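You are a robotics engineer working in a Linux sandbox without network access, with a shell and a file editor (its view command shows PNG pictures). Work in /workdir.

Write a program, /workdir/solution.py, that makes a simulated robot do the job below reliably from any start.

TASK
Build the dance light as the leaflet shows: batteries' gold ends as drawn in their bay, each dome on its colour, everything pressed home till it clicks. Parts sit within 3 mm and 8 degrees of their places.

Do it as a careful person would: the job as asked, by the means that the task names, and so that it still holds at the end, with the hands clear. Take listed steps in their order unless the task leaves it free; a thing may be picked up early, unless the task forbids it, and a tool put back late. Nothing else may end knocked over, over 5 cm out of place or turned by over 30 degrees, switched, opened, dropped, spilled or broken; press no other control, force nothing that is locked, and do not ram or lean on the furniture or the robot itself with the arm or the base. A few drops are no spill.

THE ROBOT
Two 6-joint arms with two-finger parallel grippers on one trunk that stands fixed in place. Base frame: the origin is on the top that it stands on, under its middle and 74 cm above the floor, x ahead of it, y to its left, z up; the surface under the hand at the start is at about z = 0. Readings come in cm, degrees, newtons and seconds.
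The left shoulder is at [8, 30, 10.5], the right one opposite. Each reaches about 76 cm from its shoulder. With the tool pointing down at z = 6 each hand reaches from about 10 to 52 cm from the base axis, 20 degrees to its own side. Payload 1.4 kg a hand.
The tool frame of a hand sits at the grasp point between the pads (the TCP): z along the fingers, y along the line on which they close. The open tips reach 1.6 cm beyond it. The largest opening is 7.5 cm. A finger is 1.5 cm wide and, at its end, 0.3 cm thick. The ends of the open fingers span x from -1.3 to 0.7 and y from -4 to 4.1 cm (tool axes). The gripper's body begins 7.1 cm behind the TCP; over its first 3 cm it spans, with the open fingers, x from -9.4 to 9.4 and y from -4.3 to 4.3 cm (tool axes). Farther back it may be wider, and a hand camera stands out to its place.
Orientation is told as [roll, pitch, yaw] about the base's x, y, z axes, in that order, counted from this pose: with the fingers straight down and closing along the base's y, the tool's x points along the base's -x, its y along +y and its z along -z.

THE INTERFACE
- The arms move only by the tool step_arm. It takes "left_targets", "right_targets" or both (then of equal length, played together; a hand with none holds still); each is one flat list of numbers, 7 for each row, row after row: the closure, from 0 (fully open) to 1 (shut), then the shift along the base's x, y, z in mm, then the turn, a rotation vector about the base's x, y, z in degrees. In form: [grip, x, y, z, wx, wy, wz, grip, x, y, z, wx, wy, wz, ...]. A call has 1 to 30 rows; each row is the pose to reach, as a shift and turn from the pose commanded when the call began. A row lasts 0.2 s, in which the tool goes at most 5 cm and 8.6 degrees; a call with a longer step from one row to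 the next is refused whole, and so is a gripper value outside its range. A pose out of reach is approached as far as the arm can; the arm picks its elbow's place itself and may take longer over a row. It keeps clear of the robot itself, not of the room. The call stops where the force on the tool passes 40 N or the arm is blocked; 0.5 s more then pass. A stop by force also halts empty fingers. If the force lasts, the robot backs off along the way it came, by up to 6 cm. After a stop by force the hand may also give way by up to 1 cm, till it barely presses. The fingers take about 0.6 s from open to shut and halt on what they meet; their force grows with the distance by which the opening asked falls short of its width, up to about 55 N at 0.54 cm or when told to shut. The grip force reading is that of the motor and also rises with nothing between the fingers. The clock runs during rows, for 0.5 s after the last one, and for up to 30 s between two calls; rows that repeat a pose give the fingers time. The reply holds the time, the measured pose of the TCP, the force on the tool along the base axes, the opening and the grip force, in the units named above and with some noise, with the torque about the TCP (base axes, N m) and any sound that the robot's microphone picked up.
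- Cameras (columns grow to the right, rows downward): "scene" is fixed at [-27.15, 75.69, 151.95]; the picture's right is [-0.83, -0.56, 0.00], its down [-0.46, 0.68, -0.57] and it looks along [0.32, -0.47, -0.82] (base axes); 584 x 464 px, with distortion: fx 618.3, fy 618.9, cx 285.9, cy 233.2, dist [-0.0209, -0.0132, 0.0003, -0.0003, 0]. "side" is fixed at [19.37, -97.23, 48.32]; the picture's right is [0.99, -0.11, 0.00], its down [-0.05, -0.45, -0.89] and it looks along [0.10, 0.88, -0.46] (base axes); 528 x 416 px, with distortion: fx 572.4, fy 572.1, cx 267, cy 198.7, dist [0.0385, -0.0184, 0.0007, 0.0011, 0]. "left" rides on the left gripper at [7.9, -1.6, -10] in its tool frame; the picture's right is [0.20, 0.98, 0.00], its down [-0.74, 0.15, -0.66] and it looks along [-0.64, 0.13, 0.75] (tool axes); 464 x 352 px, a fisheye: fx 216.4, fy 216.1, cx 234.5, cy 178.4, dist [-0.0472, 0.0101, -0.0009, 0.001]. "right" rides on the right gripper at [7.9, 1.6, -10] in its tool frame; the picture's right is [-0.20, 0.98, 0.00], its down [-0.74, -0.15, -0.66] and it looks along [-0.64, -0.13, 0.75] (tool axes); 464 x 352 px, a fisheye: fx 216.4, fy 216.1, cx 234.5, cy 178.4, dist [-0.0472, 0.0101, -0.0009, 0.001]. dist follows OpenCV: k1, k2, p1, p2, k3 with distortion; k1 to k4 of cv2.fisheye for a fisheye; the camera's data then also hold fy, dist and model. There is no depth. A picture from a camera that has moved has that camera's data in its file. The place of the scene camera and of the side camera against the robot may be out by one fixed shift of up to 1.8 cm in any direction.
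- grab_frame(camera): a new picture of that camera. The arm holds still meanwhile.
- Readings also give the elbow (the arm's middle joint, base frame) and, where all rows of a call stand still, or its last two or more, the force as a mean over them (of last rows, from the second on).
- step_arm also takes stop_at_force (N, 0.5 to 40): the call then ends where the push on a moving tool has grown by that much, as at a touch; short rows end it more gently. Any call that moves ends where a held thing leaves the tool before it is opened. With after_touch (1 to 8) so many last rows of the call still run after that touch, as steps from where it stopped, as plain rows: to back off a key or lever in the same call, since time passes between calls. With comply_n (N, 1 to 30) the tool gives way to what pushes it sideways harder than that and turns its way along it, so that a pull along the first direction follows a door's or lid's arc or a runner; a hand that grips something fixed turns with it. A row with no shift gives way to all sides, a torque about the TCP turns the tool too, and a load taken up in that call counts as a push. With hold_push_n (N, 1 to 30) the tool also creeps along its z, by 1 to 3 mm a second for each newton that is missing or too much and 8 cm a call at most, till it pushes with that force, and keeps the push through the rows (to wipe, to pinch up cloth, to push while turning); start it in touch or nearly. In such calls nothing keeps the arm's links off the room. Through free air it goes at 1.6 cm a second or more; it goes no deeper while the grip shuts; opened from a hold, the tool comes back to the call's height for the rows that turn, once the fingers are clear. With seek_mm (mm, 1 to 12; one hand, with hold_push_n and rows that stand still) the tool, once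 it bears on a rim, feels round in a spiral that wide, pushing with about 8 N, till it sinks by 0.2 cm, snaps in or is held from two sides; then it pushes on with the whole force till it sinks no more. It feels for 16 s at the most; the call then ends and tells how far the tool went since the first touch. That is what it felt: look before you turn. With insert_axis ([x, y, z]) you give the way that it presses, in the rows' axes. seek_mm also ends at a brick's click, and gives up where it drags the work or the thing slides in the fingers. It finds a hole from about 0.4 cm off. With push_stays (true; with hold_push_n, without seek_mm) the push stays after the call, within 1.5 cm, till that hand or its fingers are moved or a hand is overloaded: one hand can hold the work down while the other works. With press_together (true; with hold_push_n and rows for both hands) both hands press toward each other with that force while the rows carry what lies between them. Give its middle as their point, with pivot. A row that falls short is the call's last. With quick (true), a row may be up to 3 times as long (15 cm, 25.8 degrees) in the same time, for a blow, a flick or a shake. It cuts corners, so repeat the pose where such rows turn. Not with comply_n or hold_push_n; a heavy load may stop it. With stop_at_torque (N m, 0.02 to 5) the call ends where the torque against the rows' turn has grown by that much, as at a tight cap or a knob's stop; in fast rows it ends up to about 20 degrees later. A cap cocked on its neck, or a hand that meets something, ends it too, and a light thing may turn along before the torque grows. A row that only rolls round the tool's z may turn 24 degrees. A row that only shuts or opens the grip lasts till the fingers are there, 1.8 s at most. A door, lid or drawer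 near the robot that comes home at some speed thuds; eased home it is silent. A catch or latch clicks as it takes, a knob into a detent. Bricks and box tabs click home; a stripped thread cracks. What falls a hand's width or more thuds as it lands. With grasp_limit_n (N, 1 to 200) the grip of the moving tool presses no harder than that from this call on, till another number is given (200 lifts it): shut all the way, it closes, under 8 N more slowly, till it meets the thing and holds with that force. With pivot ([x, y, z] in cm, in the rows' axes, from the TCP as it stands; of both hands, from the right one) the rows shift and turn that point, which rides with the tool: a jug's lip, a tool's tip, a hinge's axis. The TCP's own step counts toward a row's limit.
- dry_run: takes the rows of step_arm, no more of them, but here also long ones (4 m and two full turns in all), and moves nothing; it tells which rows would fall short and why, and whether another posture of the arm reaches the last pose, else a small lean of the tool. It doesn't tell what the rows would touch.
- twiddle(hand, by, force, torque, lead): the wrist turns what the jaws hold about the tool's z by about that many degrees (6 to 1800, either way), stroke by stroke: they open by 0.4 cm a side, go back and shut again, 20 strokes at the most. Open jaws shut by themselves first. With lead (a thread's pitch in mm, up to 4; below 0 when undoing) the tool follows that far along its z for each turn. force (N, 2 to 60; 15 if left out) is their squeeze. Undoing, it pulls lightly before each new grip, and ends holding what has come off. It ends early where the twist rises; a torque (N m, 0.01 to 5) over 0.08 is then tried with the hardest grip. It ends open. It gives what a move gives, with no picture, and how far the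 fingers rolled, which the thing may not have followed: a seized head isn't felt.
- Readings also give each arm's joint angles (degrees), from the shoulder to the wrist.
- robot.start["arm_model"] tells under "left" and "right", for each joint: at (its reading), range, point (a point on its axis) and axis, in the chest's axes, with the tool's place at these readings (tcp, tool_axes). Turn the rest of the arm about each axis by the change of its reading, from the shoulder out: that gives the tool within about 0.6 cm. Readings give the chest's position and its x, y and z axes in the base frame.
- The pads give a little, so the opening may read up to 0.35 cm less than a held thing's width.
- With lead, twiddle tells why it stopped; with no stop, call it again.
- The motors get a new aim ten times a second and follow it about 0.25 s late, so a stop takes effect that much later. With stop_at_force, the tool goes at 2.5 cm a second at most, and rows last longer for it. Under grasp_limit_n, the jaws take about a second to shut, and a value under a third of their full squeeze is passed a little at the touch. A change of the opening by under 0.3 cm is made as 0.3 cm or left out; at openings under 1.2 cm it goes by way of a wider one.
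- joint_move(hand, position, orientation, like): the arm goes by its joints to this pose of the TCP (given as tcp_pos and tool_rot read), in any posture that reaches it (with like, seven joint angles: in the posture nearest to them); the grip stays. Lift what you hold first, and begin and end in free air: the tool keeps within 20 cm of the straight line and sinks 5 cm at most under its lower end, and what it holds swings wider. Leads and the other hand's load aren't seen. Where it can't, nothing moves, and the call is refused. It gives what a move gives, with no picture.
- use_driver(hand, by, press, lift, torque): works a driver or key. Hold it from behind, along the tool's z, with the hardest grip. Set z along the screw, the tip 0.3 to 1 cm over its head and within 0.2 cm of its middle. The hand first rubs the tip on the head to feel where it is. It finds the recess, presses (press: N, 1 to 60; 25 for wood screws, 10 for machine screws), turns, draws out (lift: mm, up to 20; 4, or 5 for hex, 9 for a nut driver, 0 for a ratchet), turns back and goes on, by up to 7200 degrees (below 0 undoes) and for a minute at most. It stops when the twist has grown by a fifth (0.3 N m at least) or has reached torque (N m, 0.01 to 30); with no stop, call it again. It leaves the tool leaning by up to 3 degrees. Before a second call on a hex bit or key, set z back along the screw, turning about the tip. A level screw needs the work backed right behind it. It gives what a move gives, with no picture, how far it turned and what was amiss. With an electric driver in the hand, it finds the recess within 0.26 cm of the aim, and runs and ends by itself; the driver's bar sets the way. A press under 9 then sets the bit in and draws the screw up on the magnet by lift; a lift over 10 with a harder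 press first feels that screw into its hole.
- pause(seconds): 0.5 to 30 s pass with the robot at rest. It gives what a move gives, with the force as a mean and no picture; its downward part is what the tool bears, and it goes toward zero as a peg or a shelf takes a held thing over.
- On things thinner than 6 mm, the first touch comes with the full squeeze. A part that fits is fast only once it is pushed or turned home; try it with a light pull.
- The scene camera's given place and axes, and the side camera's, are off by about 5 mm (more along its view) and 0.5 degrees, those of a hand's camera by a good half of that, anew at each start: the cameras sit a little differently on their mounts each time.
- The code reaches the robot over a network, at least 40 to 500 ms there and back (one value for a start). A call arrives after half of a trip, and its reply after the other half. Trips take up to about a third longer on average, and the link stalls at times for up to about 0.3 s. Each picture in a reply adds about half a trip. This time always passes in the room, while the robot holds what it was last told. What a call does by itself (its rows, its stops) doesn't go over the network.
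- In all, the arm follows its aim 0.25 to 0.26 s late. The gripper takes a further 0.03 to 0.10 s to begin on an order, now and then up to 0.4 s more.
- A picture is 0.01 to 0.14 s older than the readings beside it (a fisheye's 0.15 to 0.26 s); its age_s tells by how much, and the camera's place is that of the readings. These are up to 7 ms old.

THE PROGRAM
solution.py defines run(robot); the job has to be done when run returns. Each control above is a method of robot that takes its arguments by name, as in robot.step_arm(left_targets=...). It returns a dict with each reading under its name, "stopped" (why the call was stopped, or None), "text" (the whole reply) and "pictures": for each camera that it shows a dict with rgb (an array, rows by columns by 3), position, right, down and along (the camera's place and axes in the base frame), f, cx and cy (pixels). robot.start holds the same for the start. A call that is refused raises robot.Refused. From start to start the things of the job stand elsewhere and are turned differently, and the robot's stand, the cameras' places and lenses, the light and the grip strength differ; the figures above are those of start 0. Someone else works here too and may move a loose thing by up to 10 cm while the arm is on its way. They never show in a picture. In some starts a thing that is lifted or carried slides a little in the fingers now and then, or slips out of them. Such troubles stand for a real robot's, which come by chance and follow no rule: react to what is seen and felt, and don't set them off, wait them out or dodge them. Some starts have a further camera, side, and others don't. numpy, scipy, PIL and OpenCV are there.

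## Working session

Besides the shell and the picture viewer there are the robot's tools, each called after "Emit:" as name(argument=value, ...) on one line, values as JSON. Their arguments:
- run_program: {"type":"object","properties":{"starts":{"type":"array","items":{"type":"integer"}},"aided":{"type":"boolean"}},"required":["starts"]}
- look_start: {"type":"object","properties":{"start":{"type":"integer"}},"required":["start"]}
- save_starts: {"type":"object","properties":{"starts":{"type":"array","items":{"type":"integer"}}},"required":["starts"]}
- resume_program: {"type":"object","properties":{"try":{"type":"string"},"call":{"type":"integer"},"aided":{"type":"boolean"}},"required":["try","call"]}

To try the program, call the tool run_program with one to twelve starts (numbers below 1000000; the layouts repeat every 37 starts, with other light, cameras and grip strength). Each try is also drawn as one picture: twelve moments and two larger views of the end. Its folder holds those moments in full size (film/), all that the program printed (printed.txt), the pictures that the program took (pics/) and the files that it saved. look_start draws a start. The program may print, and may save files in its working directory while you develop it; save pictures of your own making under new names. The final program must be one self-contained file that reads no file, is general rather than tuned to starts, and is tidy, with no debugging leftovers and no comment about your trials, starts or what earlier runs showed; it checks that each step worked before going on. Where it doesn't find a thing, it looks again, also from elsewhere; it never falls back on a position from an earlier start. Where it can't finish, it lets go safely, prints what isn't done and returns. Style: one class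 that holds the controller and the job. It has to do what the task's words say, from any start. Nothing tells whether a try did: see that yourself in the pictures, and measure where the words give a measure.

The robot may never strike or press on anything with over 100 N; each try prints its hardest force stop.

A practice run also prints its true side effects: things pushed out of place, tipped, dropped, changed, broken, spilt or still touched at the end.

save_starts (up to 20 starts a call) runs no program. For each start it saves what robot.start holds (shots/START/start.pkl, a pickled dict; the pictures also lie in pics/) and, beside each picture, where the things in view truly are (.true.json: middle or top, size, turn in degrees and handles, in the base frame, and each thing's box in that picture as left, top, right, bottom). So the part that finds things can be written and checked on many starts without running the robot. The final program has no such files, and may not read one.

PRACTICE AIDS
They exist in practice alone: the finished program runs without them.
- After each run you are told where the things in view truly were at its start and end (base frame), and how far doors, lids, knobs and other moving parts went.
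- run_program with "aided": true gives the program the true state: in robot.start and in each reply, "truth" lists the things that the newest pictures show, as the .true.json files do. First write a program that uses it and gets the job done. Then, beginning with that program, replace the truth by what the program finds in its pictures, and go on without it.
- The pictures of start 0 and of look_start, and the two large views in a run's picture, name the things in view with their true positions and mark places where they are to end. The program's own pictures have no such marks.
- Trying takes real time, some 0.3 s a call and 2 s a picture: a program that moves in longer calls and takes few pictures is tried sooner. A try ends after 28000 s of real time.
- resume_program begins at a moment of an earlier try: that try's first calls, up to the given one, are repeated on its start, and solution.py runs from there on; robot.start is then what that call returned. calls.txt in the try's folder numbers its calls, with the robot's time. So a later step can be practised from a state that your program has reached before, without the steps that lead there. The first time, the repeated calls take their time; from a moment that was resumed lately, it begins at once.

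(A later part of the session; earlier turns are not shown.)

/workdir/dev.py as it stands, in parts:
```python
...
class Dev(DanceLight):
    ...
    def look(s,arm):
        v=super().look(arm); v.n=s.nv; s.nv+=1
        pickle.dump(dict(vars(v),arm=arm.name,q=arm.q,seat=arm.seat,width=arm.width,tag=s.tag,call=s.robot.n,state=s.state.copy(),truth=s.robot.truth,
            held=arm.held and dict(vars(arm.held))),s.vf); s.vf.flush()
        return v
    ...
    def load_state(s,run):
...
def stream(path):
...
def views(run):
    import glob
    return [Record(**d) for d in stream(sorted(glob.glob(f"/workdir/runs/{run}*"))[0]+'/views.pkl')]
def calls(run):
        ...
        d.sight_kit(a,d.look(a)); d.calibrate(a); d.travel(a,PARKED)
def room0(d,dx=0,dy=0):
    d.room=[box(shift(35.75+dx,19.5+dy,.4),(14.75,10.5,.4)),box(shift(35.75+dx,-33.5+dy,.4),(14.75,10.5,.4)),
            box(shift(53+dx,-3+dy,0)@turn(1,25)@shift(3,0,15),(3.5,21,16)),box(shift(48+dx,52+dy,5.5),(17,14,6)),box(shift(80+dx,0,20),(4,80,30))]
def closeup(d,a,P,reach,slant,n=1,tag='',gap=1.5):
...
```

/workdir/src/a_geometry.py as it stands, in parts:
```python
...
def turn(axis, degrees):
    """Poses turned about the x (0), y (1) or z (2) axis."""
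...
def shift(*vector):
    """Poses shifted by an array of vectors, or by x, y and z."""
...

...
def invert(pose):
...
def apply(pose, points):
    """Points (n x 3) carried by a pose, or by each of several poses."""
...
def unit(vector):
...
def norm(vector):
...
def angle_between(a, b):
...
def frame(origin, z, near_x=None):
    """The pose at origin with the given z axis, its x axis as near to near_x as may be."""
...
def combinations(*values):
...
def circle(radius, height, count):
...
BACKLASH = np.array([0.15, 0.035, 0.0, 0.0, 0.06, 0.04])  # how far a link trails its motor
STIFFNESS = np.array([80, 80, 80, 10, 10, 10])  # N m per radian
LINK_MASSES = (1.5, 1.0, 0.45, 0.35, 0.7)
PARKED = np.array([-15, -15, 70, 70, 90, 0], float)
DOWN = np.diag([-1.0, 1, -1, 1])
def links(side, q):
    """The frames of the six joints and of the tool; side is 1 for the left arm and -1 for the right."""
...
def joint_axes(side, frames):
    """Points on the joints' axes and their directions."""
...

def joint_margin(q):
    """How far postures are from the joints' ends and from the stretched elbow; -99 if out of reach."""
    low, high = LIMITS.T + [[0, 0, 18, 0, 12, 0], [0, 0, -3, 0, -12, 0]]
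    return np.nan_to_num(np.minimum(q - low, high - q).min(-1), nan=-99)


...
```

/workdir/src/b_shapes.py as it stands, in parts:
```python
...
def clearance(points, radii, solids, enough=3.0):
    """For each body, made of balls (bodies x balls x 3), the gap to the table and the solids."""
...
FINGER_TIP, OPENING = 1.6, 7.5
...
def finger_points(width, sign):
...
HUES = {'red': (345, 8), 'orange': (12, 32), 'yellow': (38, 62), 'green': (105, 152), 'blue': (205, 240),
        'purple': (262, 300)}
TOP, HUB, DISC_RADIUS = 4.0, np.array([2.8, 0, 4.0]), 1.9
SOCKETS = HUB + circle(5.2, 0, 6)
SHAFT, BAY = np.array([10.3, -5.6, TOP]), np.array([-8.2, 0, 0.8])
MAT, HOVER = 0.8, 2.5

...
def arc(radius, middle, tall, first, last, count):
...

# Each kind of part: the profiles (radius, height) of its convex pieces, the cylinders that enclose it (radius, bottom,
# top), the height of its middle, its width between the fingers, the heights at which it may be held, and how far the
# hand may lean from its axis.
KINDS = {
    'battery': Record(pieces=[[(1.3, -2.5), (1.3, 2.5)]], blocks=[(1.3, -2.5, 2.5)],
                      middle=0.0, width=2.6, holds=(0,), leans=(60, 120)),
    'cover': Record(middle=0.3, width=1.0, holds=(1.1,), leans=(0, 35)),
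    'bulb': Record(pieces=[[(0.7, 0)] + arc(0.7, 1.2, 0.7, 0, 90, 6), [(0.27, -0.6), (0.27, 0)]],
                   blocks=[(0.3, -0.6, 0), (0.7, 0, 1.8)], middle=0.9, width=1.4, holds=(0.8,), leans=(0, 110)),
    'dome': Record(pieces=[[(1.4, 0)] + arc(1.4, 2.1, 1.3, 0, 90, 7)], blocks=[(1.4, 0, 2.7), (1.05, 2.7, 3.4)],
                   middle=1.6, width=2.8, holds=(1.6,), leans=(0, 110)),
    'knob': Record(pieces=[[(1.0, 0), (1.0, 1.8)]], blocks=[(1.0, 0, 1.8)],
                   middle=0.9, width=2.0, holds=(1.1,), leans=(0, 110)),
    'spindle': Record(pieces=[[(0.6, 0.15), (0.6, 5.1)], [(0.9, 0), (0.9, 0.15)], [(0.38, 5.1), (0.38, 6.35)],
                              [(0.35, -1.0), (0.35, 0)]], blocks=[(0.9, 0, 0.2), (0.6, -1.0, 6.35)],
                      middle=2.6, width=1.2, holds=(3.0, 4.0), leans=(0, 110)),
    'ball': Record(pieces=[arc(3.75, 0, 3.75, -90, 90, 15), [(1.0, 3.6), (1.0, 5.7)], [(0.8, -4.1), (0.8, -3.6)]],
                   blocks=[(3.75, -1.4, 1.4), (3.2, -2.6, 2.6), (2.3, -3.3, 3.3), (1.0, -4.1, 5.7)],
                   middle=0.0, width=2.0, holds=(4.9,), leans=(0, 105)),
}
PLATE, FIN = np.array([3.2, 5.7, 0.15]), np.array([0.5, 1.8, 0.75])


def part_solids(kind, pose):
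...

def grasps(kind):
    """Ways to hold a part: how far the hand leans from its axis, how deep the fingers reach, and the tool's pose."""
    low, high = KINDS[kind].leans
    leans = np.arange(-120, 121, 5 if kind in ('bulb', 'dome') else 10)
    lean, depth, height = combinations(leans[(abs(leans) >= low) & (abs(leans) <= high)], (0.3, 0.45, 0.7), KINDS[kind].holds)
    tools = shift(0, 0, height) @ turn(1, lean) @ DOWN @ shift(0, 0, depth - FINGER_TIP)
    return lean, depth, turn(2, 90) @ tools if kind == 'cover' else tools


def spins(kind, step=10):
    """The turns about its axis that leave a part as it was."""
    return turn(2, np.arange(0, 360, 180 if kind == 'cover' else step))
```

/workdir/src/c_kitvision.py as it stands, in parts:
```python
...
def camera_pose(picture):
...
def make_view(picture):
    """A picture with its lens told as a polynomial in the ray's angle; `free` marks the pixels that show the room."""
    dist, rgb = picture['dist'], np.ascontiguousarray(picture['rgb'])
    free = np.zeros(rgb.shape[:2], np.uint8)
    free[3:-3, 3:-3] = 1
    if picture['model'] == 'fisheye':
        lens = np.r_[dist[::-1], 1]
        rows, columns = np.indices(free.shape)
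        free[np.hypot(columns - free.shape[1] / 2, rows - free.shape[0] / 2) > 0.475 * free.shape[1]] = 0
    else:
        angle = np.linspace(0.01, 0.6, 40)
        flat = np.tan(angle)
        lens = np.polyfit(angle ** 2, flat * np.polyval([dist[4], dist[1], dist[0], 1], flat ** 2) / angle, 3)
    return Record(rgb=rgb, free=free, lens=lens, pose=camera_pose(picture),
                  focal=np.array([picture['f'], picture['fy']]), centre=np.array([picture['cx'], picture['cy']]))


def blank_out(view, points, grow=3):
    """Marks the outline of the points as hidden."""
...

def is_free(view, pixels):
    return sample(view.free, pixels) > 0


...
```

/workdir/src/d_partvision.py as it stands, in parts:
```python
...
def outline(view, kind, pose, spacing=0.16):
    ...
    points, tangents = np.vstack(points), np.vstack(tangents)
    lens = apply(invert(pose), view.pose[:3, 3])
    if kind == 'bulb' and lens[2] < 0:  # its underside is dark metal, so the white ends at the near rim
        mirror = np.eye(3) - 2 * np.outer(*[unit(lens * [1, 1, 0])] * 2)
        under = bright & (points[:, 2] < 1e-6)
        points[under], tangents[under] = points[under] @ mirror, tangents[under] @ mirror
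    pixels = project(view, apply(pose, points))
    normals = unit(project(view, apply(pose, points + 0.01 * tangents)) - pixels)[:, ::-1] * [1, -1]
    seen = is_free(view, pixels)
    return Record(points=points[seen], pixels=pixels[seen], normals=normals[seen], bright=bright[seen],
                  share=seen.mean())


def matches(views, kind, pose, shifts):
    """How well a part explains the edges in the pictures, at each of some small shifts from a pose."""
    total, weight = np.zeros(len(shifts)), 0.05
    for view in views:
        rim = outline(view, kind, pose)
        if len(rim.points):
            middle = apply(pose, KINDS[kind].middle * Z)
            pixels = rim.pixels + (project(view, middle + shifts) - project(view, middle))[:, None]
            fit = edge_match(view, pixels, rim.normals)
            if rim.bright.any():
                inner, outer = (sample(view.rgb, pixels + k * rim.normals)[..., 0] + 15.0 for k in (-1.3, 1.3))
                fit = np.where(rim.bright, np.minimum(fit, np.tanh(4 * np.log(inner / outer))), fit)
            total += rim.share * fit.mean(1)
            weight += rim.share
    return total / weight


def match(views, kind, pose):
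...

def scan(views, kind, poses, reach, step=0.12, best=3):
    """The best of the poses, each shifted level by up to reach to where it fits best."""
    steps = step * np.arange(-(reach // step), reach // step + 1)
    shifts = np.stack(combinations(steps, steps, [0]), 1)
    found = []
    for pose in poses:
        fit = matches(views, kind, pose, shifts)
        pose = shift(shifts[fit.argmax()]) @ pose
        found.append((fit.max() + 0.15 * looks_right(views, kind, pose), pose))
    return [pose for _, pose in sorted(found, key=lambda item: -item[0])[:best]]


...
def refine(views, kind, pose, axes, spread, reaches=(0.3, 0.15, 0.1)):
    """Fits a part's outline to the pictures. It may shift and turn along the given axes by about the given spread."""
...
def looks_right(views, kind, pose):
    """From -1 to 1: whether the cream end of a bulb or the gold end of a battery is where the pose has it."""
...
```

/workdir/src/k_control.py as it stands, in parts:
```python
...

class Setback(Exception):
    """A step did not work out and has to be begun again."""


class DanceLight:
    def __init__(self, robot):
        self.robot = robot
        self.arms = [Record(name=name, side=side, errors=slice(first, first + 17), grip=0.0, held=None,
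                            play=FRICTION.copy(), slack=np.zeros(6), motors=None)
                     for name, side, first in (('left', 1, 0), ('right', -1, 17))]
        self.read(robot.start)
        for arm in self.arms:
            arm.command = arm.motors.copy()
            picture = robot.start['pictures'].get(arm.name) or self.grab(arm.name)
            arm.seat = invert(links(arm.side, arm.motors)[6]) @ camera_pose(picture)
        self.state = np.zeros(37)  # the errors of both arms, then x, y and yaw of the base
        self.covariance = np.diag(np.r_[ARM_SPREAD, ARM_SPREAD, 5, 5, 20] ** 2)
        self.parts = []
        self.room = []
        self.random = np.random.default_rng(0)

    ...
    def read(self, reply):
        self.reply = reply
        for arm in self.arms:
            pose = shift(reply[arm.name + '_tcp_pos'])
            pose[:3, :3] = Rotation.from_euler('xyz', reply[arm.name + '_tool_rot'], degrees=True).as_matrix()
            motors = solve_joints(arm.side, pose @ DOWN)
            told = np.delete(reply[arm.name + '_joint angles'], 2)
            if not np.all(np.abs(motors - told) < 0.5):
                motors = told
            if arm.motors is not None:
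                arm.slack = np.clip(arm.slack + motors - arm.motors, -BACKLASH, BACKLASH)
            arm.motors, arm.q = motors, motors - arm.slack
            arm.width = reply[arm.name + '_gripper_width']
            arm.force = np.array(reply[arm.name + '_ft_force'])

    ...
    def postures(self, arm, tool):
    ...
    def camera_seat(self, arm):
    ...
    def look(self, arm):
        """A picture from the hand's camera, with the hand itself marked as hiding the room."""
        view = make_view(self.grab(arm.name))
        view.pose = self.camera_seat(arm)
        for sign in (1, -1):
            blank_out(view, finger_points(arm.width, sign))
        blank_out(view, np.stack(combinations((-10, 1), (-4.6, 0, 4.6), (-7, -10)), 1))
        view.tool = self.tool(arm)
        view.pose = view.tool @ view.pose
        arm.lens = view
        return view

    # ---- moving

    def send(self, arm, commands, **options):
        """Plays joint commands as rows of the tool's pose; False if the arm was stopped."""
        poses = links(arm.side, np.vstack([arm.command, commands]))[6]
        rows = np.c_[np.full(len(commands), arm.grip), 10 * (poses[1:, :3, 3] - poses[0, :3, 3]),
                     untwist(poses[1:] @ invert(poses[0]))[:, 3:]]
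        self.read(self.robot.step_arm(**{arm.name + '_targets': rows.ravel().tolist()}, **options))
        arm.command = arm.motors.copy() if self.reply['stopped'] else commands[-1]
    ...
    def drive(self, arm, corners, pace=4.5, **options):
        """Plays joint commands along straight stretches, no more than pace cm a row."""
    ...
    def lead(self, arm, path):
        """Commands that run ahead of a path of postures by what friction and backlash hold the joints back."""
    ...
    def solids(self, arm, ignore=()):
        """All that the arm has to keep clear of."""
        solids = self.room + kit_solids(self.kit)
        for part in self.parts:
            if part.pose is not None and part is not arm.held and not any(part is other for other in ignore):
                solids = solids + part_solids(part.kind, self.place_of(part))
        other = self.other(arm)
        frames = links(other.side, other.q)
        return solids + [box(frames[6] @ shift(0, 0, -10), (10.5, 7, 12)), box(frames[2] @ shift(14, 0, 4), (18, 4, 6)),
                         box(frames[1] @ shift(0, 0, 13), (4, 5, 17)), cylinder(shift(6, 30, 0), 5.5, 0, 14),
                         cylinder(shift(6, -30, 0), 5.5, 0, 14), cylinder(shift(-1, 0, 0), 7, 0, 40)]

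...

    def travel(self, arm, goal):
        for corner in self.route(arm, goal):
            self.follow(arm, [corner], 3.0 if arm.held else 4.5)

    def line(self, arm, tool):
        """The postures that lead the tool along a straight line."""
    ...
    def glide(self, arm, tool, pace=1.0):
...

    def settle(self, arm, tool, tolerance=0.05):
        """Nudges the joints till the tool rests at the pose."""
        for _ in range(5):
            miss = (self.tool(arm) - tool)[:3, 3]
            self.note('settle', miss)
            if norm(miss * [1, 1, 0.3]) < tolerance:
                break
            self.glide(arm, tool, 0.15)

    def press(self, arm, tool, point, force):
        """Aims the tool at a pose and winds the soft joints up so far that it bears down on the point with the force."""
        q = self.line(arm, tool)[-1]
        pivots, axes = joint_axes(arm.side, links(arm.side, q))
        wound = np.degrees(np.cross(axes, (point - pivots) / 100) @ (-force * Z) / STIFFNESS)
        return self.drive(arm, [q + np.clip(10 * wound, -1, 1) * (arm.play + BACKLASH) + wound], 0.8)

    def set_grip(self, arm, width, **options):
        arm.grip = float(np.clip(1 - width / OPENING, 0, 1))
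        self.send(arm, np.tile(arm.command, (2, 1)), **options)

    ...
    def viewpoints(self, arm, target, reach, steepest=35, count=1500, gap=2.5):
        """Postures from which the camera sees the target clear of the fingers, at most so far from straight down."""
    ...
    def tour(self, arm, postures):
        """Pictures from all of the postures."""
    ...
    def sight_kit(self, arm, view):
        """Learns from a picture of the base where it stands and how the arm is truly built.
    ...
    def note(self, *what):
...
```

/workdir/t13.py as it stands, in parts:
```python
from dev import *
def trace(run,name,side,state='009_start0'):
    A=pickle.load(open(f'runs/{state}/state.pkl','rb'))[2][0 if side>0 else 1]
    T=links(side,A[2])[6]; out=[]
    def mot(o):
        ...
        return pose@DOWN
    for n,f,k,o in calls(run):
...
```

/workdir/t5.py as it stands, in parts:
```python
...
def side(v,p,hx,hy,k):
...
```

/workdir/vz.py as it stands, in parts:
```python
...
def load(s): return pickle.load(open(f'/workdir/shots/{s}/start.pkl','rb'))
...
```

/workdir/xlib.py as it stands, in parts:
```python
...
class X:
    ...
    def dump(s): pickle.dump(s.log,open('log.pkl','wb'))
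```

```bash
cd /workdir
python3 - <<'E'
s=open('/workdir/src/b_shapes.py').read()
a=s.index('# Each kind of part'); b=s.index('PLATE, FIN')
s=s[:a]+'''# Each kind of part: the profiles (radius, height) of its convex pieces, the cylinders that enclose it (radius, bottom,
# top), the height of its middle, its width between the fingers, the heights at which it may be held, how far the hand
# may lean from its axis, how high over its seat it is clear of the base, how high it stays if it misses its hole,
# and how far off it still finds the hole.
KINDS = {
    'battery': Record(pieces=[[(1.3, -2.5), (1.3, 2.5)]], blocks=[(1.3, -2.5, 2.5)],
                      middle=0.0, width=2.6, holds=(0,), leans=(60, 120), clear=3.2, rim=1.2, catch=0.25),
    'cover': Record(middle=0.3, width=1.0, holds=(1.1,), leans=(0, 35), clear=0.4, rim=0.4, catch=0.2),
    'bulb': Record(pieces=[[(0.7, 0)] + arc(0.7, 1.2, 0.7, 0, 90, 6), [(0.27, -0.6), (0.27, 0)]],
                   blocks=[(0.3, -0.6, 0), (0.7, 0, 1.8)],
                   middle=0.9, width=1.4, holds=(0.8,), leans=(0, 110), clear=0.65, rim=0.65, catch=0.12),
    'dome': Record(pieces=[[(1.4, 0)] + arc(1.4, 2.1, 1.3, 0, 90, 7)], blocks=[(1.4, 0, 2.7), (1.05, 2.7, 3.4)],
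                   middle=1.6, width=2.8, holds=(1.6,), leans=(0, 110), clear=2.6, rim=0.6, catch=0.12),
    'knob': Record(pieces=[[(1.0, 0), (1.0, 1.8)]], blocks=[(1.0, 0, 1.8)],
                   middle=0.9, width=2.0, holds=(1.1,), leans=(0, 110), clear=1.0, rim=1.0, catch=0.12),
    'spindle': Record(pieces=[[(0.6, 0.15), (0.6, 5.1)], [(0.9, 0), (0.9, 0.15)], [(0.38, 5.1), (0.38, 6.35)],
                              [(0.35, -1.0), (0.35, 0)]], blocks=[(0.9, 0, 0.2), (0.6, -1.0, 6.35)],
                      middle=2.6, width=1.2, holds=(3.0, 4.0), leans=(0, 110), clear=1.0, rim=1.0, catch=0.12),
    'ball': Record(pieces=[arc(3.75, 0, 3.75, -90, 90, 15), [(1.0, 3.6), (1.0, 5.7)], [(0.8, -4.1), (0.8, -3.6)]],
                   blocks=[(3.75, -1.4, 1.4), (3.2, -2.6, 2.6), (2.3, -3.3, 3.3), (1.0, -4.1, 5.7)],
                   middle=0.0, width=2.0, holds=(4.9,), leans=(0, 105), clear=1.3, rim=1.2, catch=0.12),
}
'''+s[b:]
s+='''

def middle_of(kind, pose):
    return apply(pose, KINDS[kind].middle * Z)


def nearest_twin(kind, pose, other):
    """The pose, turned about its axis as far as the part allows, to be most like the other."""
    if kind == 'cover':
        return max(pose @ spins(kind), key=lambda twin: twin[:3, 0] @ other[:3, 0])
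    return frame(pose[:3, 3], pose[:3, 2], other[:3, 0])
'''
open('/workdir/src/b_shapes.py','w').write(s)

s=open('/workdir/src/d_partvision.py').read()
s=s.replace("""    seen = is_free(view, pixels)
    return Record(points=points[seen]""","""    seen = is_free(view, pixels)
    bright &= view.plain and eye[2, 2] < -0.5
    return Record(points=points[seen]""")
s=s.replace("middle = apply(pose, KINDS[kind].middle * Z)","middle = middle_of(kind, pose)")
s=s.replace('''def scan(views, kind, poses, reach, step=0.12, best=3):
    """The best of the poses, each shifted level by up to reach to where it fits best."""''','''def scan(views, kind, poses, reach, step=0.12, best=3, normal=Z):
    """The best of the poses, each shifted across the normal by up to reach to where it fits best."""''')
s=s.replace("    shifts = np.stack(combinations(steps, steps, [0]), 1)\n","    shifts = apply(frame(np.zeros(3), normal), np.stack(combinations(steps, steps, [0]), 1))\n")
s=s.replace("fit = matches(views, kind, pose, shifts)\n","fit = matches(views, kind, pose, shifts) - 0.04 * norm(shifts) / reach\n")
open('/workdir/src/d_partvision.py','w').write(s)

s=open('/workdir/src/c_kitvision.py').read()
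s=s.replace("lens=lens, pose=camera_pose(picture),","lens=lens, pose=camera_pose(picture), plain=True,")
s=s.replace('''def is_free(''','''def mask_hand(view, width, grow=3):
    """The picture with the pixels marked that the gripper may hide."""
    masked = Record(**{**vars(view), 'free': view.field.copy()})
    for sign in (1, -1):
        blank_out(masked, apply(view.tool, finger_points(width, sign)), grow)
    blank_out(masked, apply(view.tool, np.stack(combinations((-10, 1), (-4.6, 0, 4.6), (-7, -10)), 1)))
    return masked


def is_free(''')
s=s.replace("return Record(rgb=rgb, free=free,","return Record(rgb=rgb, field=free, free=free,")
open('/workdir/src/c_kitvision.py','w').write(s)

s=open('/workdir/src/k_control.py').read()
a=s.index("        view.pose = self.camera_seat(arm)\n"); b=s.index("    # ---- moving")
s=s[:a]+'''        view.tool = self.tool(arm)
        view.pose = view.tool @ self.camera_seat(arm)
        arm.lens = mask_hand(view, arm.width)
        return arm.lens

'''+s[b:]
a=s.index("    def press(self"); b=s.index("    def set_grip")
s=s[:a]+'''    def press(self, arm, tool, point, force, way=()):
        """Aims the tool at a pose and winds the soft joints up so far that it bears down on the point with the force."""
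        q = self.line(arm, tool)[-1]
        wound = wind_up(arm.side, q, point, force)
        wound *= min(1, MOST_WIND_UP / (np.abs(wound).max() + 1e-9))
        last = q + np.clip(10 * wound, -1, 1) * (arm.play + BACKLASH) + wound
        self.drive(arm, list(self.lead(arm, way)) + [last], 0.2 + force / 25)

'''+s[b:]
s=s.replace("""        self.reply = reply
""","""        self.reply = reply
        self.sounds += reply.get('heard') or ''
""").replace("        self.read(robot.start)\n","        self.sounds = ''\n        self.read(robot.start)\n")
s=s.replace('''    def settle(self, arm, tool, tolerance=0.05):''','''    def settle(self, arm, tool, tolerance=0.07, most=4):''').replace("for _ in range(5):\n            miss = (self","for _ in range(most):\n            miss = (self").replace("            self.note('settle', miss)\n","")
s=s.replace('''    def travel(self, arm, goal):
''','''    def travel(self, arm, goal):
        other = self.other(arm)
        if goal is not PARKED and np.abs(other.q - PARKED).max() > 5:
            self.travel(other, PARKED)
''')
s=s.replace('''        other = self.other(arm)
        frames = links(other.side, other.q)
''','''        other = self.other(arm)
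        frames = links(other.side, PARKED)
''')
open('/workdir/src/k_control.py','w').write(s)

s=open('/workdir/src/a_geometry.py').read()
s=s.replace('''def joint_margin(q):''','''def wind_up(side, q, point, force):
    """How far the joints' commands have to lie beyond a posture for the hand to bear down on a point."""
    pivots, axes = joint_axes(side, links(side, q))
    return np.degrees(np.cross(axes, (point - pivots) / 100) @ (-force * Z) / STIFFNESS)


def joint_margin(q):''').replace("LINK_MASSES =","MOST_WIND_UP = 19\nLINK_MASSES =")
open('/workdir/src/a_geometry.py','w').write(s)
E
cat > src/m_plan.py <<'E'
    # ---- planning

    def place_of(self, part):
        return self.kit @ part.seat if part.built else part.pose

    def rate(self, arm, part, tools, opening, goal=None):
        """How good each pose of the tool is for taking or leaving a part, or for pressing it home at a goal."""
        shape, tools = tools.shape[:-2], tools.reshape(-1, 4, 4)
        score = np.full(len(tools), -np.inf)
        slant = angle_between(tools[:, :3, :3] @ arm.seat[:3, 3], Z)
        able = np.flatnonzero((tools[:, 2, 2] < 0.35) & (np.abs(tools[:, 2, 1]) < 0.55) & ((slant < 62) | (goal is None)))
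        q = self.postures(arm, tools[able])
        margin = np.minimum(joint_margin(q), joint_margin(self.postures(arm, shift(0, 0, HOVER) @ tools[able])))
        able, q, margin = able[margin > 2], q[margin > 2], margin[margin > 2]
        if len(able):
            gap = self.gap(arm, q, KINDS[part.kind].width + opening, ignore=[part], load=False)
            ease = 6 * np.minimum(gap, 0.4) + np.minimum(gap, 1.5) + np.minimum(margin, 12) / 6 - 8 * np.abs(tools[able, 2, 1])
            ease -= np.maximum(65 - q[:, 2], 0) / (20 if goal is None else 7)
            if goal is not None:
                wound = wind_up(arm.side, q, goal[:3, 3], 22)
                ease -= np.abs(wound).max(1) / 12 + np.maximum(np.abs(wound).max(1) - MOST_WIND_UP, 0) / 2
                ease -= np.maximum(slant[able] - 40, 0) / 8 + 20 * (joint_margin(q + wound) < 0)
            score[able] = np.where(gap > 0.03, ease, -np.inf)
        return score.reshape(shape)

    def options(self, arm, part, pose, holds, opening, home=False):
        """For each way to hold the part at a pose, the best pose of the tool and its score."""
        level = pose if part.kind == 'cover' else frame(pose[:3, 3], pose[:3, 2])
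        tools = level @ spins(part.kind) @ holds[:, None]
        scores = self.rate(arm, part, tools, opening, pose if home else None)
        return tools[np.arange(len(holds)), scores.argmax(1)], scores.max(1)

    def plan_carry(self, arm, part, goal, home):
        """The best way for an arm to carry a part to a goal in one grasp."""
        holds, merit = grasps(part.kind)
        takes, taking = self.options(arm, part, part.pose, holds, GRASP_GAP)
        usable = np.isfinite(taking)
        if not usable.any():
            return Record(score=-np.inf)
        leaves, leaving = self.options(arm, part, goal, holds[usable], RELEASE_GAP, home)
        total = taking[usable] + merit[usable] + leaving
        best = total.argmax()
        return Record(arm=arm, score=total[best], take=takes[usable][best], leave=leaves[best], goal=goal, home=home)

    def free_spots(self, part):
        """Places with room all round on the table or a mat."""
        x, y = combinations(np.arange(12, 48, 3.0), np.arange(-48, 49, 3.0))
        spots = np.c_[x, y, self.ground(np.c_[x, y])]
        room = (7 if part.kind in ('ball', 'cover') else 4.5)
        around = spots[:, None] + np.vstack([circle(room, 0, 10), circle(room / 2, 0, 6)])
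        even = (self.ground(around[..., :2]) == spots[:, 2:]).all(1)
        gap = clearance(around + 0.5 * Z, 0.0, self.solids(self.arms[0], [part]))
        return spots[even & (gap > 0.45)]

    def rests(self, part):
        """Poses in which to put a part down, each with how well it can be carried home from there; the best first."""
        holds, merit = grasps(part.kind)
        goal, spots = self.kit @ part.seat, self.free_spots(part)
        spots = spots[self.random.permutation(len(spots))[:60]]
        poses = (shift(spots)[:, None] @ resting_poses(part.kind, 30)).reshape(-1, 4, 4)
        worth = np.full(len(poses), -np.inf)
        for arm in self.arms:
            leaving = self.options(arm, part, goal, holds, RELEASE_GAP, True)[1] + merit
            usable = np.flatnonzero(np.isfinite(leaving))
            usable = usable[np.argsort(-leaving[usable])[:24]]
            tools = poses[:, None] @ holds[usable]
            scores = self.rate(arm, part, np.stack([tools, poses[:, None] @ turn(2, 180) @ holds[usable]]), GRASP_GAP)
            worth = np.maximum(worth, (scores.max(0) + leaving[usable]).max(1, initial=-np.inf))
        return [(worth[k], poses[k]) for k in np.argsort(-worth) if np.isfinite(worth[k])]

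    def plan(self, part, arms):
        """How to carry a part home, or else to a place from where that is easier."""
        best = max((self.plan_carry(arm, part, self.kit @ part.seat, True) for arm in arms), key=lambda plan: plan.score)
        if best.score < GOOD_PLAN:
            rests = self.rests(part)
            for worth, pose in rests[:6] + rests[6:200:8]:
                if worth - RELAY_COST > best.score + 0.3:
                    for arm in arms:
                        plan = self.plan_carry(arm, part, pose, False)
                        plan.score = min(plan.score + 2, worth) - RELAY_COST
                        best = max(best, plan, key=lambda plan: plan.score)
        if not np.isfinite(best.score):
            raise Setback('no way to take the %s' % part.name)
        return best
E
cat > src/n_handle.py <<'E'
    # ---- handling a part

    def inspect(self, arm, part):
        """Takes two close looks at a loose part to learn just how it lies."""
        middle, views = middle_of(part.kind, part.pose), []
        reach = 23 if part.kind in ('ball', 'cover') else 17
        choices = np.vstack([self.viewpoints(arm, middle, reach + more, 45, 2000, 1.5) for more in (0, 5)])
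        if not len(choices):
            raise Setback('no view of the %s' % part.name)
        sights = (self.tool(arm, choices) @ arm.seat)[:, :3, 3] - middle
        cost = 2 * angle_between(sights, Z) + 10 * norm(sights)
        first = (cost + np.abs(choices - arm.q).max(1)).argmin()
        apart = np.minimum(angle_between(sights, sights[first]), 30)
        second = (cost + np.abs(choices - choices[first]).max(1) - 8 * apart).argmin()
        views = self.tour(arm, [choices[first], choices[second]])
        pose, fit = locate(views, part.kind, part.pose[:3, 2], middle, self.ground)
        self.note('inspect', part.name, middle_of(part.kind, pose) - middle, pose[:3, 2], fit)
        part.pose = pose

    def resight(self, views, part, pose, reach, spread):
        """Where a part is, and how well it fits there, going by pictures that are all taken from about one side."""
        middle = middle_of(part.kind, pose)
        rough = scan(views, part.kind, [pose], reach, 0.08, normal=middle - views[-1].pose[:3, 3])[0]
        pose = refine(views, part.kind, rough, shift(middle_of(part.kind, rough)), spread, (0.15, 0.1, 0.1))
        return pose, match(views, part.kind, pose)

    def pick(self, part, plan):
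        arm, kind = plan.arm, KINDS[part.kind]
        self.set_grip(arm, kind.width + GRASP_GAP)
        self.travel(arm, self.postures(arm, shift(0, 0, HOVER) @ plan.take))
        view = mask_hand(self.look(arm), arm.width + 0.2, 0)
        pose, fit = self.resight([view], part, part.pose, 0.6, [0.15, 0.15, 0.1, 0.5, 0.5, 1.5])
        self.note('hover', middle_of(part.kind, pose) - middle_of(part.kind, part.pose), fit)
        take, part.pose = pose @ invert(part.pose) @ plan.take, pose
        self.glide(arm, shift(0, 0, 0.7) @ take)
        self.glide(arm, take, 0.25)
        self.settle(arm, take, 0.12, 2)
        self.set_grip(arm, 0, grasp_limit_n=GRIP_FORCE)
        grasp = invert(self.tool(arm)) @ part.pose
        arm.held, part.grasp = part, shift(0, -apply(grasp, kind.holds[0] * Z)[1], 0) @ grasp
        self.note('shut', arm.width, apply(grasp, kind.holds[0] * Z))
        self.glide(arm, shift(0, 0, HOVER + 0.5) @ take)

    def see_held(self, arm, views):
        """Learns from pictures how the part sits in the fingers."""
        part, tool = arm.held, self.tool(arm)
        views = [mask_hand(view, arm.width + 0.3, 0) for view in views]
        for view in views:
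            view.pose, view.plain = tool @ invert(view.tool) @ view.pose, False
        before = tool @ part.grasp
        pose, fit = self.resight(views, part, before, 0.4, [0.1, 0.1, 0.1, 1.5, 1.5, 1.5])
        part.grasp = invert(tool) @ pose
        self.note('held', middle_of(part.kind, pose) - middle_of(part.kind, before),
                  angle_between(pose[:3, 2], before[:3, 2]), fit)

    def holding_at(self, arm, goal, like):
        """The tool's pose, near another, that puts the held part at a goal."""
        part = arm.held
        return nearest_twin(part.kind, goal, like @ part.grasp) @ invert(part.grasp)

    def insert(self, part, plan):
        arm, kind = plan.arm, KINDS[part.kind]
        above = shift(0, 0, kind.clear + 1.5) @ self.holding_at(arm, self.kit @ part.seat, plan.leave)
        aside = shift(2.5 * unit(self.kit[:3, :3] @ (HUB - part.seat[:3, 3] + 0.1 * X) * [1, 1, 0]) + 1.5 * Z) @ above
        if not joint_margin(self.postures(arm, aside)) > 0:
            aside = shift(0, 0, 1) @ above
        self.travel(arm, self.postures(arm, aside))
        views = [self.look(arm)]
        self.sight_kit(arm, views[0])
        self.glide(arm, above)
        views.append(self.look(arm))
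        kit = self.sight_kit(arm, views[1])
        self.see_held(arm, views)
        goal = (self.kit if kit is None else kit) @ part.seat
        self.peck(arm, part, goal, self.holding_at(arm, goal, plan.leave))
        part.built = True
        self.let_go(arm)

    def peck(self, arm, part, goal, tool):
        """Feels for the hole, always where it most likely is, and presses the part home there."""
        kind = KINDS[part.kind]
        steps = np.arange(-0.6, 0.61, 0.04)
        offsets = np.stack(combinations(steps, steps, [0]), 1)
        belief = np.exp(-norm(offsets) / 0.06)
        nearness = np.exp(-(norm(offsets[:, None] - offsets) / kind.catch) ** 2 / 2)
        level = kind.rim - 0.1

        def miss():
            return (self.tool(arm) @ part.grasp - goal)[:3, 3]
        self.glide(arm, shift(0, 0, kind.clear + 0.4) @ tool, 0.4)
        for _ in range(16):
            aim = shift(offsets[(nearness @ belief).argmax()]) @ tool
            self.glide(arm, shift(0, 0, kind.rim + 0.4) @ aim, 0.3)
            self.settle(arm, shift(0, 0, kind.rim + 0.4) @ aim, 0.08, 2)
            self.sounds = ''
            self.press(arm, aim, goal[:3, 3], 3, self.line(arm, shift(0, 0, kind.rim - 0.2) @ aim))
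            touch = miss()
            self.note('peck', (aim - tool)[:3, 3], touch, arm.force)
            if touch[2] < level:
                for force in (18, 26):
                    if 'snap' not in self.sounds:
                        self.press(arm, shift(touch * [1, 1, 0]) @ tool, goal[:3, 3], force)
                        self.note('press', force, miss(), arm.force, self.sounds)
                self.press(arm, shift(miss() * [1, 1, 0] + touch[2] * Z) @ tool, goal[:3, 3], 0)
                if 'snap' in self.sounds:
                    return
                level = touch[2] - 0.2
            belief *= 1 - 0.9 * np.exp(-(norm(offsets - touch * [1, 1, 0]) / kind.catch) ** 4)
        self.glide(arm, shift(0, 0, kind.clear + 1.5) @ tool)
        raise Setback('the %s did not click home' % part.name)

    def lay_down(self, part, plan):
        arm = plan.arm
        tool = self.holding_at(arm, plan.goal, plan.leave)
        self.travel(arm, self.postures(arm, shift(0, 0, HOVER) @ tool))
        self.glide(arm, shift(0, 0, 0.5) @ tool)
        self.press(arm, tool, middle_of(part.kind, plan.goal), 2)
        self.press(arm, self.tool(arm), middle_of(part.kind, plan.goal), 0)
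        part.pose = shift((self.tool(arm) - tool)[:3, 3] * [1, 1, 0]) @ plan.goal
        self.let_go(arm)

    def let_go(self, arm):
        part = arm.held
        self.set_grip(arm, KINDS[part.kind].width + RELEASE_GAP)
        arm.held = None
        self.glide(arm, shift(0, 0, 1) @ self.tool(arm), 0.4)
        self.glide(arm, shift(0, 0, HOVER) @ self.tool(arm))

    def build_in(self, part):
        """Brings a loose part home, by way of a better place on the table if need be."""
        for _ in range(4):
            arm = self.plan(part, self.arms).arm
            self.inspect(arm, part)
            plan = self.plan(part, [arm])
            self.note('plan', arm.name, plan.home, plan.score, plan.take[:3, 2], plan.leave[:3, 2], plan.goal[:3, 3],
                      self.postures(arm, plan.leave))
            self.pick(part, plan)
            if plan.home:
                return self.insert(part, plan)
            self.lay_down(part, plan)
E
python3 - <<'E'
s=open('/workdir/src/b_shapes.py').read()
a=s.index('def grasps(kind)'); b=s.index('def spins')
s=s[:a]+'''def grasps(kind):
    """Ways to hold a part: the tool's poses in the part's axes, and their merit, which grows with the fingers' depth."""
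    low, high = KINDS[kind].leans
    leans = np.arange(-120, 121, 5 if kind in ('bulb', 'dome') else 10)
    leans = leans[(abs(leans) >= low) & (abs(leans) <= high)]
    lean, depth, height = combinations(leans, (0.3, 0.45, 0.7), KINDS[kind].holds)
    tools = shift(0, 0, height) @ turn(1, lean) @ DOWN @ shift(0, 0, depth - FINGER_TIP)
    return turn(2, 90) @ tools if kind == 'cover' else tools, 6 * (depth - 0.3)


def resting_poses(kind, step):
    """The ways in which a part stands or lies on a level plane, with its middle over the origin."""
    headings, poses = turn(2, np.arange(0, 360, step)), []
    if kind in ('cover', 'dome', 'knob'):
        poses.append(headings)
    if kind != 'cover':
        tilt, height = {'ball': (118, 3.75), 'spindle': (93, 0.75)}.get(kind, (90, KINDS[kind].width / 2))
        poses.append(headings @ shift(0, 0, height) @ turn(1, tilt) @ shift(0, 0, -KINDS[kind].middle))
    return np.concatenate(poses)


'''+s[b:]
s=s.replace("MAT, HOVER = 0.8, 2.5","MAT = 0.8")
open('/workdir/src/b_shapes.py','w').write(s)
s=open('/workdir/src/k_control.py').read()
s=s.replace('''class Setback(''','''HOVER = 2.5  # how high over a part the hand begins to move straight
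GRASP_GAP, RELEASE_GAP = 1.4, 0.7  # how much wider than a part the fingers are opened
GRIP_FORCE = 45
GOOD_PLAN, RELAY_COST = 9, 3


class Setback(''')
open('/workdir/src/k_control.py','w').write(s)
s=open('/workdir/src/d_partvision.py').read()
s+='''

def locate(views, kind, axis, middle, ground):
    """The pose of a part that lies or stands near a place, and how well it fits there."""
    if kind in ('spindle', 'ball') and axis[2] > 0.9:
        poses = [shift(middle - KINDS[kind].middle * Z)]
    else:
        poses = shift(*middle[:2], ground(middle[:2])) @ resting_poses(kind, 15)
    poses = [refine(views, kind, pose, shift(middle_of(kind, pose)), [0.2, 0.2, 0.1, 0.5, 0.5, 10], (0.2, 0.15, 0.1))
             for pose in scan(views, kind, poses, 1.2)]
    pose = max(poses, key=lambda pose: match(views, kind, pose) + 0.15 * looks_right(views, kind, pose))
    return pose, match(views, kind, pose)
'''
open('/workdir/src/d_partvision.py','w').write(s)
s=open('/workdir/dev.py').read()
s=s.replace("def room0(d,dx=0,dy=0):\n","def room0(d,dx=0,dy=0):\n    d.ground=lambda p: np.where((abs(p[...,0]-35.75-dx)<14.75)&((abs(p[...,1]-19.5-dy)<10.5)|(abs(p[...,1]+33.5-dy)<10.5)),.8,0.)\n")
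s=s.replace("return [Record(**d) for d in stream(","return [Record(**{'plain':True,**d}) for d in stream(")
s=s.replace("pickle.dump(dict(vars(v),arm","pickle.dump(dict(vars(v),arm")
open('/workdir/dev.py','w').write(s)
E
python3 build.py
cat > exp.py <<'E'
from dev import *
def seats(d):
    n={}
    for p in d.parts:
        k=n[p.kind]=n.get(p.kind,-1)+1; p.name=(p.colour or '')+p.kind
        p.seat={'battery':lambda:frame([-8.2,2.6*(1-2*k),2.1],Y),'cover':lambda:shift(-8.2,0,3.7),'bulb':lambda:shift(SOCKETS[k]+.6*Z),
          'dome':lambda:shift(SOCKETS[list(HUES).index(p.colour)]),'knob':lambda:shift(SHAFT),'spindle':lambda:shift(HUB+1.2*Z),'ball':lambda:shift(HUB[0],0,14.3)}[p.kind]()
def start(robot):
    d=Dev(robot); d.load_state('009_start0'); room0(d); d.parts=pickle.load(open('/workdir/parts0.pkl','rb')); seats(d)
    return d
E
cat > t15.py <<'E'
from exp import *
class Fake(DanceLight):
    def __init__(s,start=0,run='009_start0'):
        class R: pass
        r=R(); r.start=pickle.load(open(f'/workdir/shots/{start}/start.pkl','rb')); super().__init__(r)
        s.state,s.covariance,A,n=pickle.load(open(f'/workdir/runs/{run}/state.pkl','rb'))
        for a in s.arms: a.q=PARKED.copy()
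if __name__=='__main__':
  d=Fake(); room0(d); d.parts=pickle.load(open('parts0.pkl','rb')); seats(d)
  for i,p in enumerate(d.parts):
    t=time.time()
    try:
        pl=d.plan(p,d.arms); print(i,p.name,pl.arm.name,pl.home,round(pl.score,1),pl.take[:3,2],pl.leave[:3,2],pl.goal[:3,3],pl.goal[:3,2],d.postures(pl.arm,pl.leave).round(),round(time.time()-t,1))
    except Setback as e: print(i,e,time.time()-t)
    p.built=True
E
python3 t15.py
```

```text
0 battery left True 10.9 [-0. -0. -1.] [-0. -0. -1.] [36.2   1.01  2.1 ] [0.99 0.16 0.  ] [40. 42. 68. 69. 90. 49.] 0.1
1 battery left True 10.9 [ 0.01  0.   -1.  ] [-0. -0. -1.] [31.06  0.2   2.1 ] [0.99 0.16 0.  ] [45. 34. 81. 64. 90. 54.] 0.2
2 cover left True 11.5 [ 0.01  0.   -1.  ] [ 0.  0. -1.] [33.63  0.6   3.7 ] [0. 0. 1.] [42. 37. 71. 72. 90. 51.] 0.0
3 bulb left False 1.5 [-0.1   0.15 -0.98] [ 0.    0.17 -0.98] [45.  20.1  1.5] [0. 1. 0.] [ 23.  38.  78.  67. 100. -66.] 4.2
4 bulb left True 4.0 [ 0.44 -0.55 -0.71] [-0.24 -0.66 -0.71] [ 40.19 -12.13   4.6 ] [0. 0. 1.] [ 35.  49.  68.  49.  47. 111.] 3.7
5 bulb left False 2.6 [ 0. -0. -1.] [ 0. -0. -1.] [39.  20.1  1.5] [0. 1. 0.] [  8.  18. 106.  56.  91.  99.] 4.3
6 bulb left False 2.6 [ 0.07  0.05 -1.  ] [ 0.    0.09 -1.  ] [45.  20.1  1.5] [0. 1. 0.] [ 10.  30.  87.  63.  96. 100.] 4.9
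7 bulb left False 2.5 [ 0.14  0.11 -0.98] [ 0. -0. -1.] [45.  20.1  1.5] [0. 1. 0.] [ 7. 30. 89. 61. 91. 97.] 4.8
8 bulb right True 5.8 [ 0.69  0.34 -0.64] [ 0.49 -0.41 -0.77] [ 31.3  -13.53   4.6 ] [0. 0. 1.] [ 58.  16. 116.  59. 128. -81.] 5.4
9 reddome right True 10.8 [ 0.26 -0.65 -0.71] [ 0.12  0.7  -0.71] [ 36.15 -15.4    4.  ] [0. 0. 1.] [ -1.  12. 127.  37.  45. 101.] 0.3
10 orangedome right False 7.7 [-0.11 -0.65 -0.75] [-0.66  0.38 -0.64] [12.  9.  0.] [0. 0. 1.] [ 63.  27.  99.  53.  38. -87.] 28.4
11 yellowdome right False 9.0 [ 0.58 -0.25 -0.77] [ 0.26  0.72 -0.64] [ 30.  -39.    0.8] [0. 0. 1.] [-50.  31. 113.  71.  48.  46.] 16.1
12 greendome right False 9.3 [-0.59  0.25 -0.77] [-0.26  0.72 -0.64] [21.  0.  0.] [0. 0. 1.] [ 44.   5. 132.  20.  44. -56.] 12.4
13 bluedome right True 12.5 [-0. -0. -1.] [ 0.  0. -1.] [30.49 -8.4   4.  ] [0. 0. 1.] [ 46.  15. 101.  68.  88. -96.] 0.8
14 purpledome right False 5.0 [-0.37  0.46 -0.81] [ 0.41  0.71 -0.57] [ 42.  -39.    0.8] [0. 0. 1.] [-32.  28. 100.  58.  34. -94.] 17.8
15 knob right True 11.5 [-0.01 -0.   -1.  ] [ 0.  0. -1.] [ 30.97 -18.54   4.  ] [0. 0. 1.] [ 31.   8. 111.  66.  88. -81.] 0.3
16 spindle right True 13.3 [ 0.08  0.15 -0.99] [ 0.13 -0.11 -0.98] [ 35.34 -10.26   5.2 ] [0. 0. 1.] [ 43.  18.  93.  72.  98. -99.] 0.6
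17 ball right True 12.3 [ 0.29  0.82 -0.49] [ 0.75 -0.43 -0.5 ] [ 35.34 -10.26  14.3 ] [0. 0. 1.] [ 60.  13. 101.  71. 148. -92.] 0.2
```

```bash
cd /workdir; cat > solution.py <<'E'
import sys
sys.path.insert(0,'/workdir')
from exp import *
def run(robot):
    d=start(robot); L,R=d.arms; P=d.parts
    P[8].seat=shift(SOCKETS[4]+.6*Z); P[5].seat=shift(SOCKETS[0]+.6*Z)
    for i in (8,13,5,9,15,16,17):
        d.note('=====',P[i].name); d.tag=P[i].name
        try: d.build_in(P[i])
        except Setback as e: print('SETBACK',e); break
    d.travel(R,PARKED); d.look(R)
E
```

```text
(no output)
```

Emit:
resume_program(try="009_start0", call=39, aided=true)

```text
start 0: the program ran to its end; ended at 789 s after 332 calls; force stops 1, the hardest at 40 N; side effects: lamp spindle is still touched; picture: runs/019_start0/film.png
truly, at the start (base frame, cm): dance light base middle [34.9, -7.5, 2.6], turned -81.0 degrees; battery middle [25.5, 18.2, 2.1], turned -90.0 degrees; battery middle [25.5, 12.6, 2.1], turned -90.0 degrees; battery cover middle [28.0, 26.0, 1.7], turned -90.0 degrees; led bulb middle [43.5, 31.8, 0.7], turned 43.0 degrees; led bulb middle [33.0, 6.8, 0.7], turned 37.0 degrees; led bulb middle [43.1, 24.3, 1.5], turned -114.0 degrees; led bulb middle [46.8, 12.7, 1.5], turned 122.0 degrees; led bulb middle [51.3, 30.4, 0.7], turned 56.0 degrees; led bulb middle [32.0, 14.0, 1.5], turned 119.0 degrees; red dome middle [45.2, -50.8, 1.4], turned -161.0 degrees; orange dome middle [15.4, -27.4, 1.4], turned -179.0 degrees; yellow dome middle [29.5, -41.7, 2.2], turned 66.0 degrees; green dome middle [17.0, -32.8, 1.4], turned 65.0 degrees; blue dome middle [30.5, -27.8, 2.5], turned -90.0 degrees; purple dome middle [24.0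, -24.6, 2.2], turned -129.0 degrees
truly, at the end (base frame, cm): dance light base middle [34.9, -7.4, 2.6], turned -82.0 degrees; battery middle [25.5, 18.1, 2.1], turned -90.0 degrees; battery middle [25.5, 12.5, 2.1], turned -90.0 degrees; battery cover middle [28.0, 25.9, 1.7], turned -90.0 degrees; led bulb middle [43.5, 31.8, 0.7], turned 43.0 degrees; led bulb middle [33.0, 6.8, 0.7], turned 37.0 degrees; led bulb middle [36.0, -15.4, 5.3], turned -148.0 degrees; led bulb middle [47.0, 12.1, 1.5], turned -56.0 degrees; led bulb middle [51.3, 30.4, 0.7], turned 56.0 degrees; led bulb middle [30.4, -8.3, 5.3], turned 166.0 degrees; red dome middle [36.0, -15.4, 5.8], turned 95.0 degrees; orange dome middle [15.4, -27.4, 1.4], turned -179.0 degrees; yellow dome middle [35.4, -37.7, 2.5], turned 6.0 degrees; green dome middle [17.0, -32.8, 1.4], turned 65.0 degrees; blue dome middle [30.4, -8.3, 5.8], turned -29.0 degrees; purple dome middle [24.0, -24.6, 2.2], turned -129.0 degrees
0.55] [-0.1  0.1  7.4]
[209 528s] peck [0.12 0.   0.  ] [0.04 0.03 0.55] [1.  1.  8.2]
[213 536s] peck [ 0.08 -0.08  0.  ] [ 0.01 -0.12  0.54] [-0.3  1.9 10. ]
[217 544s] peck [0.12 0.04 0.  ] [0.08 0.07 0.56] [0.9 0.6 8.5]
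[221 552s] peck [ 0.16 -0.08  0.  ] [ 0.09 -0.05  0.53] [-0.8  0.4  8. ]
[225 560s] peck [0.04 0.2  0.  ] [-0.06  0.29 -0.38] [0.1 0.9 2.8]
[226 562s] press 18 [-0.19  0.43 -0.49] [-0.1  0.1 18.4] snap
[230 570s] ===== spindle
[237 578s] inspect spindle [ 0.13  0.13 -0.01] [-0.01  0.01  1.  ] 0.58
[237 578s] plan right True 13.28 [ 0.01  0.17 -0.99] [ 0.13 -0.11 -0.98] [ 35.34 -10.26   5.2 ] [ 43.26  18.33  92.96  71.8   98.3  -98.76]
[243 590s] hover [ 0.07  0.26 -0.12] 0.43
[246 594s] shut 1.12 [-0.01  0.04  0.91]
[251 605s] kit right [ 0.02  0.04  0.05  0.03  0.31 -0.53] [ 0.01  0.03  0.04  0.04  0.3  -0.5 ] [ 35.34 -10.26 -81.03] [0.01 0.01 0.03 0.33 0.3  0.09]
[253 608s] kit right [-0.11  0.01  0.01  0.1  -0.02 -0.32] [-0.1   0.01  0.01  0.1  -0.01 -0.3 ] [ 35.34 -10.26 -81.03] [0.01 0.01 0.02 0.26 0.28 0.06]
[253 608s] held [-0.18  0.15  0.1 ] 1.92 0.5
[258 617s] peck [0. 0. 0.] [-0.14 -0.1   0.85] [-1.8  0.2  9.3]
[259 619s] press 18 [-0.37 -0.22  0.62] [-1.1  0.3 22.6] 
[260 621s] press 26 [-0.44  0.27 -0.38] [-1.4 -1.1  2.5] 
[265 631s] peck [0. 0. 0.] [-0.31 -0.24  0.2 ] [-0.7  0.6  9.9]
[266 633s] press 18 [-0.71 -0.35 -0.14] [-2.8  0.6 22.5] 
[267 634s] press 26 [-1.65  0.28 -1.28] [-4.5  1.6 25.7] 
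[273 651s] peck [0. 0. 0.] [-0.88 -0.25 -1.4 ] [-1.9 -1.3  0.1]
[274 653s] press 18 [-1.64 -0.2  -2.12] [ 2.1  2.9 14.2] 
[275 654s] press 26 [-1.88 -0.37 -2.38] [ 0.8  2.1 21. ] 
[281 672s] peck [0. 0. 0.] [-0.89 -0.19 -1.41] [-0.6 -0.3  0.9]
[285 681s] peck [0. 0. 0.] [-0.97 -0.1  -1.5 ] [1.3 1.  0.2]
[289 690s] peck [0. 0. 0.] [-0.94 -0.2  -1.47] [-1.2 -0.3  0.6]
[293 699s] peck [0. 0. 0.] [-0.98 -0.1  -1.41] [-0.3 -0.2  0.7]
[297 708s] peck [0. 0. 0.] [-0.95 -0.22 -1.44] [ 0.7  0.2 -0.3]
[301 717s] peck [0. 0. 0.] [-0.94 -0.09 -1.51] [-0.3 -1.4 -0.2]
[305 727s] peck [0. 0. 0.] [-0.89 -0.07 -1.4 ] [0.1 0.6 0.9]
[309 736s] peck [0. 0. 0.] [-0.83 -0.19 -1.35] [-0.9  0.1  0.8]
[313 745s] peck [0. 0. 0.] [-0.92 -0.14 -1.48] [-0.2 -0.3  0.7]
[317 754s] peck [0. 0. 0.] [-0.91 -0.13 -1.36] [-0.2 -0.7  0.3]
[321 763s] peck [0. 0. 0.] [-0.91 -0.2  -1.38] [-1.5 -1.5  0. ]
[325 772s] peck [0. 0. 0.] [-0.88 -0.11 -1.46] [-0.2  0.3  0.3]
[329 781s] peck [0. 0. 0.] [-0.9  -0.12 -1.34] [-0.2  0.2  1. ]
SETBACK the spindle did not click home
```

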